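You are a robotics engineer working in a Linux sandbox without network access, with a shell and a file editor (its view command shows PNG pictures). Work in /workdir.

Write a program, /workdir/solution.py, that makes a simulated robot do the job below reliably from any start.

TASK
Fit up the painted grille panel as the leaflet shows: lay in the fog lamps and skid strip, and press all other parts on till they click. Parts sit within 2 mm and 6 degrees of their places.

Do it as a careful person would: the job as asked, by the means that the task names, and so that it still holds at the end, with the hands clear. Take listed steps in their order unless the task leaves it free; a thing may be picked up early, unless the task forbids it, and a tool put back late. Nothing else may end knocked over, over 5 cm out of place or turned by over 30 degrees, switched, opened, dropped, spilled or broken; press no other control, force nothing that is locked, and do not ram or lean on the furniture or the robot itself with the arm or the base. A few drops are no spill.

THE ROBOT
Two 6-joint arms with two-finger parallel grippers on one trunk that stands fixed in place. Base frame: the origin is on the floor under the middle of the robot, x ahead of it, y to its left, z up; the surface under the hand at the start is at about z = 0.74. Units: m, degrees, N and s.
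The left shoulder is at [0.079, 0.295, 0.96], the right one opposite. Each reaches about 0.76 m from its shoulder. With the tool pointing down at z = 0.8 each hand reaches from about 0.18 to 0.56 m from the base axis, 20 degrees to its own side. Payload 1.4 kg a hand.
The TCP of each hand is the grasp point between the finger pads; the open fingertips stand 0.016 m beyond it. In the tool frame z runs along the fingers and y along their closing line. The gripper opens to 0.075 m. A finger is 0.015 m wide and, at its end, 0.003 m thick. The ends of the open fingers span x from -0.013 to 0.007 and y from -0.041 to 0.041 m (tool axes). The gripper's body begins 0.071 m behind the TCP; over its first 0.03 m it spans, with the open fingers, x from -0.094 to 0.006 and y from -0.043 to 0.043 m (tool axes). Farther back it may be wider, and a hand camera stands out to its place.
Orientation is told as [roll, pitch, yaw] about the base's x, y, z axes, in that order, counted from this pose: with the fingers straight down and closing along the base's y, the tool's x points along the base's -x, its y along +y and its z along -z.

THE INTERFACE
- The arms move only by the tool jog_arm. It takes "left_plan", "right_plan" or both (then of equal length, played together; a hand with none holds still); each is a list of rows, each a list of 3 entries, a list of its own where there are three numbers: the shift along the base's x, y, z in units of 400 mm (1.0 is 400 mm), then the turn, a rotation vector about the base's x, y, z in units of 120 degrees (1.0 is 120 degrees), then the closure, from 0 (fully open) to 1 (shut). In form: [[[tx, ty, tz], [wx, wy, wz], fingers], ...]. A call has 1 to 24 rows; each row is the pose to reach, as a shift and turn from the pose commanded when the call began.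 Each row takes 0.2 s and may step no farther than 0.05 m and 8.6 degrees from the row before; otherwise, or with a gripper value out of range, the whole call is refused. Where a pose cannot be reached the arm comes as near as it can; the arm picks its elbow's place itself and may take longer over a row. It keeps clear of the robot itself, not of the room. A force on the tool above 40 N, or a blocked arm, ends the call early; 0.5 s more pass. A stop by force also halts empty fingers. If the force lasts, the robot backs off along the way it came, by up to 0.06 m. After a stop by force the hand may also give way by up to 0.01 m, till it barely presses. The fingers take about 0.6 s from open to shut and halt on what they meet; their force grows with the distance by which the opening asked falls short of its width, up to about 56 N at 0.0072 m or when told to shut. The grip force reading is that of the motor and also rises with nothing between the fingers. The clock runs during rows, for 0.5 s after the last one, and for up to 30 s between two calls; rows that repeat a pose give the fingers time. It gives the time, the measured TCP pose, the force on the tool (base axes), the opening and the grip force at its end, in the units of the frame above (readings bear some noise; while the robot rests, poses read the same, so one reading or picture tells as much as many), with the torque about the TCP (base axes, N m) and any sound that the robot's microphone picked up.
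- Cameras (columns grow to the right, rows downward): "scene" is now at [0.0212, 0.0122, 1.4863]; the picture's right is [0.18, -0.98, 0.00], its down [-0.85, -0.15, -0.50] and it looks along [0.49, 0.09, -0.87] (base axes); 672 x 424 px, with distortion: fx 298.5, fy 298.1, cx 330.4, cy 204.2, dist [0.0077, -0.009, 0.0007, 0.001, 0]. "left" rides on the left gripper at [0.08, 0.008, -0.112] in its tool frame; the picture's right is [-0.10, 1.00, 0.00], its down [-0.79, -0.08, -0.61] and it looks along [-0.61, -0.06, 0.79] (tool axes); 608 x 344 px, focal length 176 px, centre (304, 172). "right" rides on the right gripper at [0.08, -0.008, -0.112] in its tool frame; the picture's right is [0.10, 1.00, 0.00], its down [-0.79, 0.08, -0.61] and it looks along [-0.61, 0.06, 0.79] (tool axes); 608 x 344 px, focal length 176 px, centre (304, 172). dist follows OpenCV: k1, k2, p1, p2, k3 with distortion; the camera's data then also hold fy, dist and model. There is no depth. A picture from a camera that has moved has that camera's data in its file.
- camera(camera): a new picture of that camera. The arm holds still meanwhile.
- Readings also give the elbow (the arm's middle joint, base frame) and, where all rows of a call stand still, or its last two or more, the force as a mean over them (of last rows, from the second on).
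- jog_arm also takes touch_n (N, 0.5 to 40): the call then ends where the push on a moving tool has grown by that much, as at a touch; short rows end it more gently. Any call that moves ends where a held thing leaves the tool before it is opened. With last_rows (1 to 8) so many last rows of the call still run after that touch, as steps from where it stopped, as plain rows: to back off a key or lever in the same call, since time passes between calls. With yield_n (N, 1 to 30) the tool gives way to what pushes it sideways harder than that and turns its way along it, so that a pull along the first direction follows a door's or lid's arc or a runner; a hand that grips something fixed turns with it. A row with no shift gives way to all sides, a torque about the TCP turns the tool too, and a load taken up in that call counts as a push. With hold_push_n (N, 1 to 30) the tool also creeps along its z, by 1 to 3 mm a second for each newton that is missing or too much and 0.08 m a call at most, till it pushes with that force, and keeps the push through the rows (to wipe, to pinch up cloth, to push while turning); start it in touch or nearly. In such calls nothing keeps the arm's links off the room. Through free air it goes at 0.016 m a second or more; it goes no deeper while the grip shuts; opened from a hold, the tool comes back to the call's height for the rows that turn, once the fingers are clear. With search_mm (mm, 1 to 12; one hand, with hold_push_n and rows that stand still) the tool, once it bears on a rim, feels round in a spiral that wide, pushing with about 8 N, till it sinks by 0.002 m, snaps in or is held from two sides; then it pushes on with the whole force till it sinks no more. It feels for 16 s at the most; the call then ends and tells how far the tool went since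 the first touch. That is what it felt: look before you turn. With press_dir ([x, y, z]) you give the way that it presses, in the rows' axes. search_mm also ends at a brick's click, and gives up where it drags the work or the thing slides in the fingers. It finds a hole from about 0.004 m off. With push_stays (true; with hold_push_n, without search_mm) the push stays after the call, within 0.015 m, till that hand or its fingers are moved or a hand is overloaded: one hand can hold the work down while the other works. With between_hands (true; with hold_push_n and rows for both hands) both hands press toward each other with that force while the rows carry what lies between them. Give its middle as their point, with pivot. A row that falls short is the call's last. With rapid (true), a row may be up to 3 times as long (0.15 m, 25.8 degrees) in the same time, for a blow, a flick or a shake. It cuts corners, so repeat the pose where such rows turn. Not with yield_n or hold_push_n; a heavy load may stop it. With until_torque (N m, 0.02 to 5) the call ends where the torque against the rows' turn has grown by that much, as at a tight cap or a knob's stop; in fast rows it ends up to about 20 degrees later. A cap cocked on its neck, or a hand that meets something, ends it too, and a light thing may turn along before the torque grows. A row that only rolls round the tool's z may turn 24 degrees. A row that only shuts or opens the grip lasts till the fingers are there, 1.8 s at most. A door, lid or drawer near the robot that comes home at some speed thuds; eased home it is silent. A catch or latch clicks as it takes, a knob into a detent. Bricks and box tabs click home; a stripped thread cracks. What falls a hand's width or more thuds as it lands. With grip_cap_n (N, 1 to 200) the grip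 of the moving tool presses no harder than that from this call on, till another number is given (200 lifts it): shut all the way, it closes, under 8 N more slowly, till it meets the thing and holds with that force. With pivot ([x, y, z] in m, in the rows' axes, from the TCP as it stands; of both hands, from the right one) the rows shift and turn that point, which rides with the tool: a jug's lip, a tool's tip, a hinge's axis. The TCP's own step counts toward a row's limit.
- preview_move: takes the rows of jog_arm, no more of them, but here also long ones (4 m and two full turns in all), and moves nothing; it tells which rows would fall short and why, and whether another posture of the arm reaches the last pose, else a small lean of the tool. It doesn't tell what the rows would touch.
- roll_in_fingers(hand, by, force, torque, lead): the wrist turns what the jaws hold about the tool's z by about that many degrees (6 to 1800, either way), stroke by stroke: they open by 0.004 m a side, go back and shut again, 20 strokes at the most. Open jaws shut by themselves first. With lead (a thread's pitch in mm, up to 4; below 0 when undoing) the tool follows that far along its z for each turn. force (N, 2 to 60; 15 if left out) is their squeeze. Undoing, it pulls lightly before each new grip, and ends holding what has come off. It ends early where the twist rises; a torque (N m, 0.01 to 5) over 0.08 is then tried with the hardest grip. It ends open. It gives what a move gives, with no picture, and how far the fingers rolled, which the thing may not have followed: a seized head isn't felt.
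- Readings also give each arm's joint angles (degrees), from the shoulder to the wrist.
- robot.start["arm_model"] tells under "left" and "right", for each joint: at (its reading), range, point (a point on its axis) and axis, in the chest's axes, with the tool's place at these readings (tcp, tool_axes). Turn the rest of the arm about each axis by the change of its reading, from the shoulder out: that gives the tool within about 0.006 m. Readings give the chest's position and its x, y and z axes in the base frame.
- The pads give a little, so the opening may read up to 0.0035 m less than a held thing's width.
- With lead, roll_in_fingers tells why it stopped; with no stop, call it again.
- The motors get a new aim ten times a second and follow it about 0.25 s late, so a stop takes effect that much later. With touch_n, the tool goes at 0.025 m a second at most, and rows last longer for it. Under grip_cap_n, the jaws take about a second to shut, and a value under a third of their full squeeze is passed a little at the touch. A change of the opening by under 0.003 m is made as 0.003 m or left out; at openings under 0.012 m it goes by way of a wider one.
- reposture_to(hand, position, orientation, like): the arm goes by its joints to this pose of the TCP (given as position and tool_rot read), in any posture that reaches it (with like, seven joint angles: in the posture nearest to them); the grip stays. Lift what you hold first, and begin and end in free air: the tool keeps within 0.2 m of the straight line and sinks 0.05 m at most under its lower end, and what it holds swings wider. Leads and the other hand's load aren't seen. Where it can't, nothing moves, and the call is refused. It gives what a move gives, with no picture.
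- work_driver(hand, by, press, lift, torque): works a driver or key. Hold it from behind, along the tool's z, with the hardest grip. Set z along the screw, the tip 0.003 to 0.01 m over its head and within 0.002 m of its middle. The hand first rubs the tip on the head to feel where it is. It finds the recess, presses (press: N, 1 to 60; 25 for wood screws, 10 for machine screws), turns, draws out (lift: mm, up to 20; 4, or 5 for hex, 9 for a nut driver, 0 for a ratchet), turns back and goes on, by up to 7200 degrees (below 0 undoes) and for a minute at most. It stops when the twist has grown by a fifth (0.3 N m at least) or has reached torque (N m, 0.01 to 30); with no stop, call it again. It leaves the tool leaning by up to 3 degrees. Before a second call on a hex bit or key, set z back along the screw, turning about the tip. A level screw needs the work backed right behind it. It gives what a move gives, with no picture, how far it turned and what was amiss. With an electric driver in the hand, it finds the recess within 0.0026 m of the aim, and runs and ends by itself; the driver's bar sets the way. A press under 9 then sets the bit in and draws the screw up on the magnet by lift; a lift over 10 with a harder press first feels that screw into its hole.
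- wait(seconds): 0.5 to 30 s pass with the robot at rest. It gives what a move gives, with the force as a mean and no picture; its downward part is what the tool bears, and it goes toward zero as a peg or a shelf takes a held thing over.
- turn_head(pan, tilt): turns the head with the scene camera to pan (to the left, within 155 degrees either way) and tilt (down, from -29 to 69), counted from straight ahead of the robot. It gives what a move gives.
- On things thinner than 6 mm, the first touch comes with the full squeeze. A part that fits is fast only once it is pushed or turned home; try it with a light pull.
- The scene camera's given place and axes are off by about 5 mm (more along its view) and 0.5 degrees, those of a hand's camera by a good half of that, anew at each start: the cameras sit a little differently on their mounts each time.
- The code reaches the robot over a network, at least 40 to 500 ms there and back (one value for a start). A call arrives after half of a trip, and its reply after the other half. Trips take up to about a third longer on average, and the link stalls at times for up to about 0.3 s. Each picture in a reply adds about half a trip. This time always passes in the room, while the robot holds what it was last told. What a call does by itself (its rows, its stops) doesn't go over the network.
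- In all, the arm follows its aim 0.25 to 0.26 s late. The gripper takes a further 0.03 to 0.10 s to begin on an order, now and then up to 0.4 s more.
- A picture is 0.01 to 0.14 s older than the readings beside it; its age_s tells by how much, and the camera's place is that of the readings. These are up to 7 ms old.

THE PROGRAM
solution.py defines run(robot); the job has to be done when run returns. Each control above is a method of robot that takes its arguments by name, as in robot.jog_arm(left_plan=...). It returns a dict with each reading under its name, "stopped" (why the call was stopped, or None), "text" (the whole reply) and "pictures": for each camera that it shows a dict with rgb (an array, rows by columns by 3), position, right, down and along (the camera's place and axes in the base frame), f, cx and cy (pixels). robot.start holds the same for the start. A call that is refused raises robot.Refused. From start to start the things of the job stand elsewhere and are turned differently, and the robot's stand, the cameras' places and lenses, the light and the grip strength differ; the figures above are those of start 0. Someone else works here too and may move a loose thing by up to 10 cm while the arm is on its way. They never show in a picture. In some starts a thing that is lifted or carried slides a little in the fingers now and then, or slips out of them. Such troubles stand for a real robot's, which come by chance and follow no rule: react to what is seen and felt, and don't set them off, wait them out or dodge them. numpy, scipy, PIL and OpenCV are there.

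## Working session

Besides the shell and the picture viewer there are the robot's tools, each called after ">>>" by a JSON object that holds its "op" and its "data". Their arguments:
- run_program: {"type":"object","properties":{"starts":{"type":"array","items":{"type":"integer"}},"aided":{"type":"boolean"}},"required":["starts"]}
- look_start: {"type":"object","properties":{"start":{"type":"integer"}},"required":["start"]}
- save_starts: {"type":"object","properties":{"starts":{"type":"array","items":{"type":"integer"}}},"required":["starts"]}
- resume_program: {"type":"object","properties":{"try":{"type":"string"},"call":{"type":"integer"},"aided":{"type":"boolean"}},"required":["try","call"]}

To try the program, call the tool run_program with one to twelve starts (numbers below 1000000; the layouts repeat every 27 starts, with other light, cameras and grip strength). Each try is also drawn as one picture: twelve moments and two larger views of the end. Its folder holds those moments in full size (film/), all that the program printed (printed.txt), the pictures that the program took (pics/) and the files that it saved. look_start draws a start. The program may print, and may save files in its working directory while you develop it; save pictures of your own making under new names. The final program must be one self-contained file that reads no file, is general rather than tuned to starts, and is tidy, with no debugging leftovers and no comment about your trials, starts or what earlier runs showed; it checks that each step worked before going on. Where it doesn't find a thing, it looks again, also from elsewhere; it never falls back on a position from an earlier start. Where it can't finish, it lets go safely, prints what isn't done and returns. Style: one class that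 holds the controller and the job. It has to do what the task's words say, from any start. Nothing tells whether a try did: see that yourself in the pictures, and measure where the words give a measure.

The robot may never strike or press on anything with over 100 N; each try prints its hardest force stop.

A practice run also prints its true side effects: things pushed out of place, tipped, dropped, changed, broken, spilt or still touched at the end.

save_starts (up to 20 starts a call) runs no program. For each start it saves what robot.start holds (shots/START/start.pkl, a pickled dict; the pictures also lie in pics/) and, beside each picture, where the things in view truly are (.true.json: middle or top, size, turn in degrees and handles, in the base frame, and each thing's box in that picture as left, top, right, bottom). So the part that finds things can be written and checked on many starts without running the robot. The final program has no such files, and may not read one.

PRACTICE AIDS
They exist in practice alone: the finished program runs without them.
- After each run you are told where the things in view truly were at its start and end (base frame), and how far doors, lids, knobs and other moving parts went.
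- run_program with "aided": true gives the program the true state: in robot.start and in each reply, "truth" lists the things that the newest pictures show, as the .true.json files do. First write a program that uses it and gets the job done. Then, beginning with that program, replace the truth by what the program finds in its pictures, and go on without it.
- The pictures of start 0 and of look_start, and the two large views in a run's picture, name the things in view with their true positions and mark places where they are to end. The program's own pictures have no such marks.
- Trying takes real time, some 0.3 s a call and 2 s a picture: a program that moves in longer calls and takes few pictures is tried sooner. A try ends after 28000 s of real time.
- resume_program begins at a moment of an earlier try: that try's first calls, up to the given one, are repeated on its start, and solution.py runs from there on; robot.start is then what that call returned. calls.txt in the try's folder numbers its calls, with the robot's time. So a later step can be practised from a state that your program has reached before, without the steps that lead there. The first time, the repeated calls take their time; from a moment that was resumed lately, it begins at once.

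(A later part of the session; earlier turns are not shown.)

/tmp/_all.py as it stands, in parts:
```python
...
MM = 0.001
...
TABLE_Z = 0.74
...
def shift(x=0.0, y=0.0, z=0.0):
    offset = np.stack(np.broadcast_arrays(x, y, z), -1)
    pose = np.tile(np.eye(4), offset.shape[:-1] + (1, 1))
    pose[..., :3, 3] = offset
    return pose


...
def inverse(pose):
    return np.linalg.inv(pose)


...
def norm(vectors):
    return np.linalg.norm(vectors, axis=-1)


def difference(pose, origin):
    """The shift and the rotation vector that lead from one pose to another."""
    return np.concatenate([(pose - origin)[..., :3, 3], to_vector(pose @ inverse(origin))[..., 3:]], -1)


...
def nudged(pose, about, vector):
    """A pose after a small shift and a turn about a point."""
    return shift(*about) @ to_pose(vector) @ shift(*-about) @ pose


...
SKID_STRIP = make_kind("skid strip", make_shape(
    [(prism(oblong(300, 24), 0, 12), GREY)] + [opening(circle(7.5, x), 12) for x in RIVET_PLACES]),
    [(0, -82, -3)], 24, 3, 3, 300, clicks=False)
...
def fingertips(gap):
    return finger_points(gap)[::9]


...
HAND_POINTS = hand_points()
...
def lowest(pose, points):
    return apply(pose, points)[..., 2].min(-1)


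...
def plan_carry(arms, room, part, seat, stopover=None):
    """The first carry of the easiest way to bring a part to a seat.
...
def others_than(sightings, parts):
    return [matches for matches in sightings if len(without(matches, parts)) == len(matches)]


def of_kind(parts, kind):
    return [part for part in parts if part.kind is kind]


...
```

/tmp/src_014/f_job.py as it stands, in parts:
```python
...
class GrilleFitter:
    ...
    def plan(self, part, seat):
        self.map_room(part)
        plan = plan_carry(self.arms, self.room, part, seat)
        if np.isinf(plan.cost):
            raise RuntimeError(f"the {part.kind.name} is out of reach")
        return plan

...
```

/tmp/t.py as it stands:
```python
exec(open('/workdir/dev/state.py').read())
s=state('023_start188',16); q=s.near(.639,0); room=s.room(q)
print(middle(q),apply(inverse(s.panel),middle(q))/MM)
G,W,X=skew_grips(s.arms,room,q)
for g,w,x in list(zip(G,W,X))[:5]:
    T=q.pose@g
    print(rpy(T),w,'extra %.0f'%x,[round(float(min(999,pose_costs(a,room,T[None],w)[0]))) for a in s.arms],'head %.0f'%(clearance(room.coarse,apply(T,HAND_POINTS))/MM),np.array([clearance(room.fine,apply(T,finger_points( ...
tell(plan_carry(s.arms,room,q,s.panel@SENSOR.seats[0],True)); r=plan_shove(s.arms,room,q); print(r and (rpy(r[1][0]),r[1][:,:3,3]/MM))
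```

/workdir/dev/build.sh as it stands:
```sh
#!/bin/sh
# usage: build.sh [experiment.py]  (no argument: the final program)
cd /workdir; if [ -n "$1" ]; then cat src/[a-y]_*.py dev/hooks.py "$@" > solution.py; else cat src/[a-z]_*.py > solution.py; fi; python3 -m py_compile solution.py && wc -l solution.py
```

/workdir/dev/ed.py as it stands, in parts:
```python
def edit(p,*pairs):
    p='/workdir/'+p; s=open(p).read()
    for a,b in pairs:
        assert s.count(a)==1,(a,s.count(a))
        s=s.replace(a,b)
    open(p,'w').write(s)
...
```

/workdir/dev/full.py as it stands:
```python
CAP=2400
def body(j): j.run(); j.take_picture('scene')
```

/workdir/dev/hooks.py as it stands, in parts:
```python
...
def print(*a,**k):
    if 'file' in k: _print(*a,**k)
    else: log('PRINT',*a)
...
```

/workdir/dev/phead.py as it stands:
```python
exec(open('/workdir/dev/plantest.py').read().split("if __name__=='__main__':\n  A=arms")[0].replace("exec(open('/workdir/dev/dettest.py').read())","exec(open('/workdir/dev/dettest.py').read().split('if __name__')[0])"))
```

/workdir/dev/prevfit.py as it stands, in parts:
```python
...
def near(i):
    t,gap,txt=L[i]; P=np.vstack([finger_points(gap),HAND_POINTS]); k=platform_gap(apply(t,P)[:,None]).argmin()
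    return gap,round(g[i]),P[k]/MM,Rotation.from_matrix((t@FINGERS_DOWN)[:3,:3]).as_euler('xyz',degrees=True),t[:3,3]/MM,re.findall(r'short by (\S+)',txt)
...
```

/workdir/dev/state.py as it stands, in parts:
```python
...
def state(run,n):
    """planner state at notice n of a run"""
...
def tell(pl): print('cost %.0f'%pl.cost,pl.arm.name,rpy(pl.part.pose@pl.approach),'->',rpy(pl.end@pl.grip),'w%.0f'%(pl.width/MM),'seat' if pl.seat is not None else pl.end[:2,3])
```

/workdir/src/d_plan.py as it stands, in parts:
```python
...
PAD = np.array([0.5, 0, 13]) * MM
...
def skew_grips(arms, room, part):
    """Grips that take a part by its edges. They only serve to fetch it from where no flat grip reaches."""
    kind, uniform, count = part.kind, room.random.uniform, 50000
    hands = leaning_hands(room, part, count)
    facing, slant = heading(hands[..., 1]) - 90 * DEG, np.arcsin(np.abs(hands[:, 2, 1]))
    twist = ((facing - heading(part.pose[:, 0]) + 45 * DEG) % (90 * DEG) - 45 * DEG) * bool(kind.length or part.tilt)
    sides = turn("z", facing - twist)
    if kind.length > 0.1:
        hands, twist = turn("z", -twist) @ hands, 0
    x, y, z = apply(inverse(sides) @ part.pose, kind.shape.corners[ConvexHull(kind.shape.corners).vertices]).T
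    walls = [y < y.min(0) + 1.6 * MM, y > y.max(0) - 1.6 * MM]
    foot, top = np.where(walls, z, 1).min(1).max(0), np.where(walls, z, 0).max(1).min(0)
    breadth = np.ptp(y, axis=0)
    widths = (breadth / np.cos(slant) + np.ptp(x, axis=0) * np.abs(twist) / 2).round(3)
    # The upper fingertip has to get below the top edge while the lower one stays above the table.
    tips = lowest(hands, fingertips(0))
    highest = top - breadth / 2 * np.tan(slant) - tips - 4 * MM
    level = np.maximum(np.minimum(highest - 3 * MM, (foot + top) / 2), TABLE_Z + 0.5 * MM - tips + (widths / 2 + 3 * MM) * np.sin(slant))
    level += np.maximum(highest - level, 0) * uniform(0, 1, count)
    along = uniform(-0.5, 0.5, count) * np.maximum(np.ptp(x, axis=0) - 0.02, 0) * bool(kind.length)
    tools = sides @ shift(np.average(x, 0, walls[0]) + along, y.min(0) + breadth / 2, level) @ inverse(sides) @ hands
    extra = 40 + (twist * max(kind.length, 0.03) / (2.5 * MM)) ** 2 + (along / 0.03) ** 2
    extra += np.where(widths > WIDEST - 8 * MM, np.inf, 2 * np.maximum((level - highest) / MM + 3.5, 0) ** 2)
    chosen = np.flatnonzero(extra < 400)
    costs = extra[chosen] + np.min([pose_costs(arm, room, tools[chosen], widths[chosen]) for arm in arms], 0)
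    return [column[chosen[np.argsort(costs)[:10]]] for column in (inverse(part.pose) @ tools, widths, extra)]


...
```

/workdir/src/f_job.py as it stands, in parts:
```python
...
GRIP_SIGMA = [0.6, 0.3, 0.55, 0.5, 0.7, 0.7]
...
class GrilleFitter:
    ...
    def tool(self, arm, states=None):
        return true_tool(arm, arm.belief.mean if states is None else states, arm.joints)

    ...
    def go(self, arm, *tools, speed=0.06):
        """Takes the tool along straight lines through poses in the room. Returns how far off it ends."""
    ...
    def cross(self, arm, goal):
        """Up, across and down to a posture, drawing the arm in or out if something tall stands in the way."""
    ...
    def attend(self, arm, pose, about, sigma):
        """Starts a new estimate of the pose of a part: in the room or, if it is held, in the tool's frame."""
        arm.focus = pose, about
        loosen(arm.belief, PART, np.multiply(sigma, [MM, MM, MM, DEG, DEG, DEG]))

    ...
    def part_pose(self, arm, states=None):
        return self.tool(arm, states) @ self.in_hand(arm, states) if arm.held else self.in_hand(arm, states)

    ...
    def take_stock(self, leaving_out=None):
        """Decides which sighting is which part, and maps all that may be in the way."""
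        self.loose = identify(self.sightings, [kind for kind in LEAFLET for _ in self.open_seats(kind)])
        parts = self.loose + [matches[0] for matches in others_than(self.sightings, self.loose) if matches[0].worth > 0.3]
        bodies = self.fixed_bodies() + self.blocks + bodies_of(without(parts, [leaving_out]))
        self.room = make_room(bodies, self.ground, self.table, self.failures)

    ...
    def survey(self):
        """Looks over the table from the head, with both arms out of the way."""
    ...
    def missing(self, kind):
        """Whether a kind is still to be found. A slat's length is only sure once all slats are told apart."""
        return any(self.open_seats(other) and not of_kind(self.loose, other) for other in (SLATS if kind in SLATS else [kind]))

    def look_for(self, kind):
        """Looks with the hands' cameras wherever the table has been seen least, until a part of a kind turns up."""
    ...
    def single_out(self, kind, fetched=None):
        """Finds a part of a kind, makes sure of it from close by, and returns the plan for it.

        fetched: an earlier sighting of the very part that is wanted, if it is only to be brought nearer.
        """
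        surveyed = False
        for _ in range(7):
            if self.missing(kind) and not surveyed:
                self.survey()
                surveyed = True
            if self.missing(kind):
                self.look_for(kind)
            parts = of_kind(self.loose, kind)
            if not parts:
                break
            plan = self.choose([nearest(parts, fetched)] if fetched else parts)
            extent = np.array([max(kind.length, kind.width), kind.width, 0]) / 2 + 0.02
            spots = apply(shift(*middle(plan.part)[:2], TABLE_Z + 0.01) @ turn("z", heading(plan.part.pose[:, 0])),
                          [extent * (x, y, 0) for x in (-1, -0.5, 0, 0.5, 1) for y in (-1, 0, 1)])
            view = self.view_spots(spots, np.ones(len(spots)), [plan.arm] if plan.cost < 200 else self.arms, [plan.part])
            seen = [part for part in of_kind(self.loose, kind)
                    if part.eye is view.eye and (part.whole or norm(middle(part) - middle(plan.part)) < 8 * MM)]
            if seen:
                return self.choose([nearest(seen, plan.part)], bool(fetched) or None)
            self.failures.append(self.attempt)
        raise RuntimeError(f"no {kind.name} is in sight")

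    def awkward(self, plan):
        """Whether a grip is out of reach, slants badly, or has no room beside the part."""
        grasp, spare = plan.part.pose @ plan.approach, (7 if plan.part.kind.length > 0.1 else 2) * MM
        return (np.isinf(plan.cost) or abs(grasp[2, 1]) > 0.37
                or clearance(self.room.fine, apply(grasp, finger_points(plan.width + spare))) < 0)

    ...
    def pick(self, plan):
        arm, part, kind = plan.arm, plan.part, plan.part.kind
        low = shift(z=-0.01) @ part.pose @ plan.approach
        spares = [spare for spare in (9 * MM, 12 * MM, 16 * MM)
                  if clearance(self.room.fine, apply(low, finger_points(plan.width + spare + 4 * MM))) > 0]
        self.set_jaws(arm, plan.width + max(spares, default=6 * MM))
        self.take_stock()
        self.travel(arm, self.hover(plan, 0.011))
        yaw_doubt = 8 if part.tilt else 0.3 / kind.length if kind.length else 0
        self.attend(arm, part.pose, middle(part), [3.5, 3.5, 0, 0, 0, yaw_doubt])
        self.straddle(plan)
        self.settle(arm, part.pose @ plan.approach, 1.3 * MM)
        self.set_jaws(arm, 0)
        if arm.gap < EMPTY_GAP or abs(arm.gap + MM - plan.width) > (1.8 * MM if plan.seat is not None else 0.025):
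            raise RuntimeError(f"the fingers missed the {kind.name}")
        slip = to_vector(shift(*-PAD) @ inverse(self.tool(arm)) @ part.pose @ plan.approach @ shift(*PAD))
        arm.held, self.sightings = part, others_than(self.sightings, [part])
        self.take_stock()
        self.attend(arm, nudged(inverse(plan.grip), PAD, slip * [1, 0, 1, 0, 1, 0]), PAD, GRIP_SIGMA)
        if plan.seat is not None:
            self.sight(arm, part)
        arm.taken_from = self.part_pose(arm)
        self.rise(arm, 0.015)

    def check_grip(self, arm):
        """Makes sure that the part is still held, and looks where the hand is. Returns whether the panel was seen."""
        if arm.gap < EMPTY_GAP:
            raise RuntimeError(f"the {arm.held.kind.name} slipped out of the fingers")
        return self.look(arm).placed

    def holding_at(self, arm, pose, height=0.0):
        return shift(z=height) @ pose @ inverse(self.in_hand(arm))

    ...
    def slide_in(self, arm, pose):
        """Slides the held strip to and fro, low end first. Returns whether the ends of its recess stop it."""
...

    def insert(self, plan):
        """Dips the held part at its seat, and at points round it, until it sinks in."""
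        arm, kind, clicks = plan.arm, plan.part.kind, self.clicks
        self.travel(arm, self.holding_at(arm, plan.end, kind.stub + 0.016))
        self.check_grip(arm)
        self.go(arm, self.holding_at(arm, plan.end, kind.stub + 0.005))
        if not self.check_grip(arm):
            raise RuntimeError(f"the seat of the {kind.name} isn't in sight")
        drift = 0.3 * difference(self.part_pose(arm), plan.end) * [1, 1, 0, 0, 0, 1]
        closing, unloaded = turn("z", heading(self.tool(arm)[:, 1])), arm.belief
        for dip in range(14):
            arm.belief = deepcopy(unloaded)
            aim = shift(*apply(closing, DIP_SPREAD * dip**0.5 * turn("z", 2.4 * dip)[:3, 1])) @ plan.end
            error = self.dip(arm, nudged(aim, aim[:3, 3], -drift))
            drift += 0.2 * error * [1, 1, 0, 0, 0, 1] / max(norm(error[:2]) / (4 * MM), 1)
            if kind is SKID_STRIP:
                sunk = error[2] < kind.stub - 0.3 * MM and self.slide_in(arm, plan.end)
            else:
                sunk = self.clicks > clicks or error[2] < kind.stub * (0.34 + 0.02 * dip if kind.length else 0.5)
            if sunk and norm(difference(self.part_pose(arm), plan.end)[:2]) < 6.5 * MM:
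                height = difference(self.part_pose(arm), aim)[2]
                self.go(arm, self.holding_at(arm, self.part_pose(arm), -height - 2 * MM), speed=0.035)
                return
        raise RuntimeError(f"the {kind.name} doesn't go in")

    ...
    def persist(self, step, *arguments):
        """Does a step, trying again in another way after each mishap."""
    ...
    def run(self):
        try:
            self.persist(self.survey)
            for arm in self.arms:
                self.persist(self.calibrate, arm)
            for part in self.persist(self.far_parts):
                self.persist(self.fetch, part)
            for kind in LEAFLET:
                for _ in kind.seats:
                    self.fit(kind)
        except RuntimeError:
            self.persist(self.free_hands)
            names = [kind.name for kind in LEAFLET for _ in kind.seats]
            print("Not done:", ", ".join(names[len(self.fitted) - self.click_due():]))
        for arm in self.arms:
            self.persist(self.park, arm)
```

View /workdir/v/a.png

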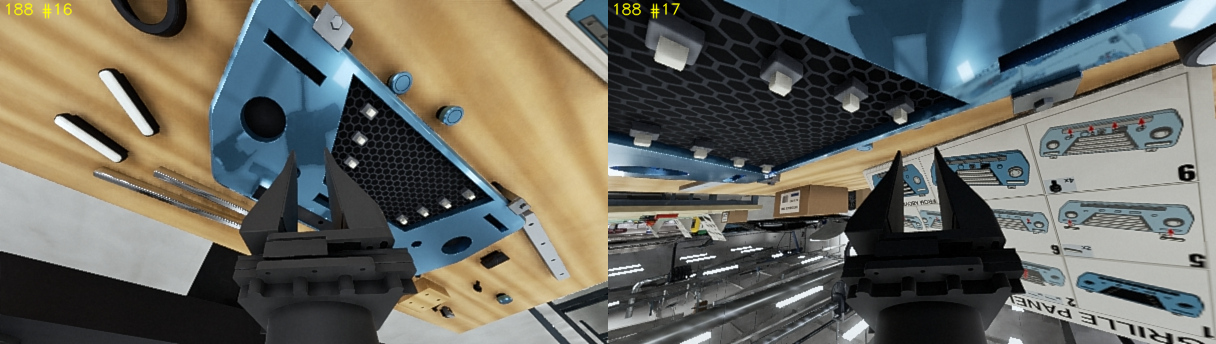

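```bash
cd /workdir && cat > /tmp/e.py <<'E'
exec(open('/workdir/dev/ed.py').read())
edit('src/d_plan.py',
("""    along = uniform(-0.5, 0.5, count) * np.maximum(np.ptp(x, axis=0) - 0.02, 0) * bool(kind.length)
""","""    leeway = np.maximum(np.ptp(x, axis=0) / 2 - 0.01, 0) * bool(kind.length)
    along = uniform(-1, 1, count) * (leeway + 0.01)
"""),
("** 2 + (along / 0.03) ** 2\n    extra += np.where(","** 2 + (along / 0.03) ** 2\n    extra += (np.maximum(np.abs(along) - leeway, 0) / (1.3 * MM)) ** 2\n    extra += np.where("))
edit('src/f_job.py',
("""        arm.held, self.sightings = part, others_than(self.sightings, [part])
        self.take_stock()
        self.attend(arm, nudged(inverse(plan.grip), PAD, slip * [1, 0, 1, 0, 1, 0]), PAD, GRIP_SIGMA)
""","""        upright = self.tool(arm)[2, :3]
        squaring = np.append([0, 0, 0], 0.6 * upright[1] * np.cross([0, 1, 0], upright))  # slanting jaws tip what they grip
        arm.held, self.sightings = part, others_than(self.sightings, [part])
        self.take_stock()
        self.attend(arm, nudged(inverse(plan.grip), PAD, slip * [1, 0, 1, 0, 1, 0] + squaring * (plan.seat is None)), PAD, GRIP_SIGMA)
"""),
("""            if kind is SKID_STRIP:
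                sunk = error[2] < kind.stub - 0.3 * MM and self.slide_in(arm, plan.end)
            else:
                sunk = self.clicks > clicks or error[2] < kind.stub * (0.34 + 0.02 * dip if kind.length else 0.5)
            if sunk and norm(difference(self.part_pose(arm), plan.end)[:2]) < 6.5 * MM:
                height = difference(self.part_pose(arm), aim)[2]
                self.go(arm, self.holding_at(arm, self.part_pose(arm), -height - 2 * MM), speed=0.035)
                return
""","""            if self.clicks > clicks or self.sink_in(arm, plan.end, 1 + 0.05 * dip) or self.clicks > clicks:
                return
"""),
("    def insert(self, plan):",'''    def sink_in(self, arm, pose, lenience):
        """Pushes a held part that has begun to go in on down. Returns whether it is then in its seat."""
        kind, height = arm.held.kind, difference(self.part_pose(arm), pose)[2]
        if height > 0.9 * kind.stub or kind is SKID_STRIP and not self.slide_in(arm, pose):
            return False
        self.go(arm, shift(z=-difference(self.part_pose(arm), pose)[2] - 2 * MM) @ self.tool(arm), speed=0.035)
        self.check_grip(arm)
        error = difference(self.part_pose(arm), pose)
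        deep = kind is SKID_STRIP or min(height, error[2]) < 0.35 * kind.stub * lenience
        return deep and norm(error[:2]) < 6.5 * MM and abs(error[:2] @ self.tool(arm)[:2, 1]) < 2.7 * MM * lenience

    def insert(self, plan):'''),
("""            if self.missing(kind) and not surveyed:
                self.survey()
                surveyed = True
            if self.missing(kind):
                self.look_for(kind)
""","""            if (self.missing(kind) or fetched and len(of_kind(self.loose, kind)) < len(kind.seats)) and not surveyed:
                self.survey()
                surveyed = True
            if self.missing(kind):
                self.look_for(kind)
"""),
("np.isinf(plan.cost) or abs(grasp[2, 1]) > 0.37","plan.cost > 400 or abs(grasp[2, 1]) > 0.37"),
("""                self.persist(self.fetch, part)
""","""                try:
                    self.persist(self.fetch, part)
                except RuntimeError:
                    self.persist(self.free_hands)
"""))
edit('src/f_job.py',("if self.clicks > clicks or self.sink_in(arm, plan.end, 1 + 0.05 * dip) or","if self.sink_in(arm, plan.end, 1 + 0.05 * dip) or"))
E
python3 /tmp/e.py; OMP_NUM_THREADS=1 timeout 500 python3 /tmp/t.py; dev/rd.sh 023_start171 | sed -E 's/ (fog|s[1-4]|run|sens|cam|tow|strip|rivet)[/0-9]*\([^)]*\)[twp][-0-9.]*//g' | head -3 | cut -c1-200; grep "notice\|parts" runs/023_start171/log.txt | head -9 | sed -E 's/ (fog|s[1-4]|run|sens|cam|tow|strip|rivet)[/0-9]*\([^)]*\)[twp][-0-9.]*//g' | cut -c1-160
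```

```text
[0.64 0.   0.75] [-86.52 118.4  -23.5 ]
[ 12 -39  -5] 0.021 extra 65 [999, 56] head 14 [2. 2. 2.]
[-11 -40  -6] 0.021 extra 86 [52, 999] head 15 [3. 3. 4.]
[ 20 -36  -5] 0.021 extra 73 [999, 68] head 16 [2. 2. 4.]
[ 22 -36  -7] 0.022 extra 74 [999, 68] head 16 [3. 2. 1.]
[ 19 -36  -5] 0.021 extra 75 [999, 68] head 19 [2. 4. 3.]
cost 204 left [-17 -37   2] -> [ -17  -37 -106] w21 [0.37 0.  ]
None
 5 15.0 SURVEY #1 {'rivet': -2} extra 0 block 1
 45 133.4 PLAN radar right cost 238 at [ 760.5 -217.5] [ -7 -49 19] -> [ -7 -49 55] w32 STOP [ 594.4 -480.9] #16 true-ref [-0.5 -6.5 -0.5] yaw -7 tilt 0
 49 146.1 sight #17 [16.9 0.7 14.8 -0.3 0.2 -0.8] true-ref [-1. -9. -0.5] yaw -7 tilt 0
   5   15.0   notice #1 radar(0.76,-0.22)w1.1 ring(0.76,0.37)w1.3 ring(0.52,0.32)w1.3 | extra 
   5   15.0   parts radar(0.76,-0.22)w1.1 ring(0.76,0.37)w1.3 ring(0.52,0.32)w1.3
  38  109.8   notice #14 ring(0.77,0.37)w1.4 | extra 
  43  126.5   notice #15 radar(0.76,-0.22)w1.3 | extra
  45  133.4   notice #16 radar(0.76,-0.22)w1.1 | extra
  67  190.1   notice #19 | extra 
  70  201.2   notice #20 ring(0.53,0.32)w1.4 | extra 
  93  256.5   notice #24 | extra 
 135  358.9   notice #32 | extra 
```

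```bash
cd /workdir && sed -i 's/CAP=2400/CAP=4000/' dev/full.py && dev/build.sh dev/full.py && TH=60 OMP_NUM_THREADS=1 timeout 550 python3 dev/plantest.py 21 23 2 | grep -v "^[0-9]* s[1-4]" | cut -c1-130
```

```text
1796 solution.py
21 cam [ 0.64 -0.02] cost 226 l w32 lean40/sl0 el38 -> lean40/sl0 [ 0.33 -0.08] 1.3s
23 run [0.61 0.42] cost 30 l w72 lean24/sl0 el57 -> lean24/sl-0 seat 0.0s
23 sens [ 0.37 -0.11] cost 98 l w21 lean0/sl0 el62 -> lean0/sl0 [ 0.34 -0.06] 4.9s
23 cam [ 0.7  -0.16] cost 266 r w34 lean45/sl-5 el39 -> lean45/sl-5 [ 0.39 -0.24] 1.0s
2 run [0.64 0.34] cost 33 l w72 lean28/sl0 el54 -> lean28/sl-0 seat 0.3s
2 cam [ 0.37 -0.24] cost 120 r w26 lean2/sl-0 el115 -> lean2/sl-0 [ 0.34 -0.18] 0.4s
```

```bash
cd /workdir && cat > /tmp/t.py <<'E'
exec(open('/workdir/dev/state.py').read())
for run,n,xy in (('023_start185',125,(.51,-.5)),('023_start188',182,(.29,-.11)),('023_start180',152,(.24,-.28))):
    s=state(run,n); q=s.near(*xy)
    for k in range(3):
        pl=plan_carry(s.arms,s.room(q),q,s.panel@q.kind.seats[0]); tell(pl)
        if pl.seat is not None: print('   tips %.1f hand %.1f'%((lowest(q.pose@pl.approach,fingertips(.03))-TABLE_Z)/MM,(lowest(q.pose@pl.approach,HAND_POINTS)-TABLE_Z)/MM)); break
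        q.pose=pl.end
E
OMP_NUM_THREADS=1 timeout 500 python3 /tmp/t.py
```

```text
cost 116 right [   0   34 -115] -> [  0 -56  -3] w26 seat
   tips 4.7 hand 11.0
cost 91 right [  0  38 -91] -> [  0 -52  -3] w26 seat
   tips 4.5 hand 3.5
cost 91 right [ 0 38 90] -> [  0 -52   5] w26 seat
   tips 4.5 hand 3.5
```

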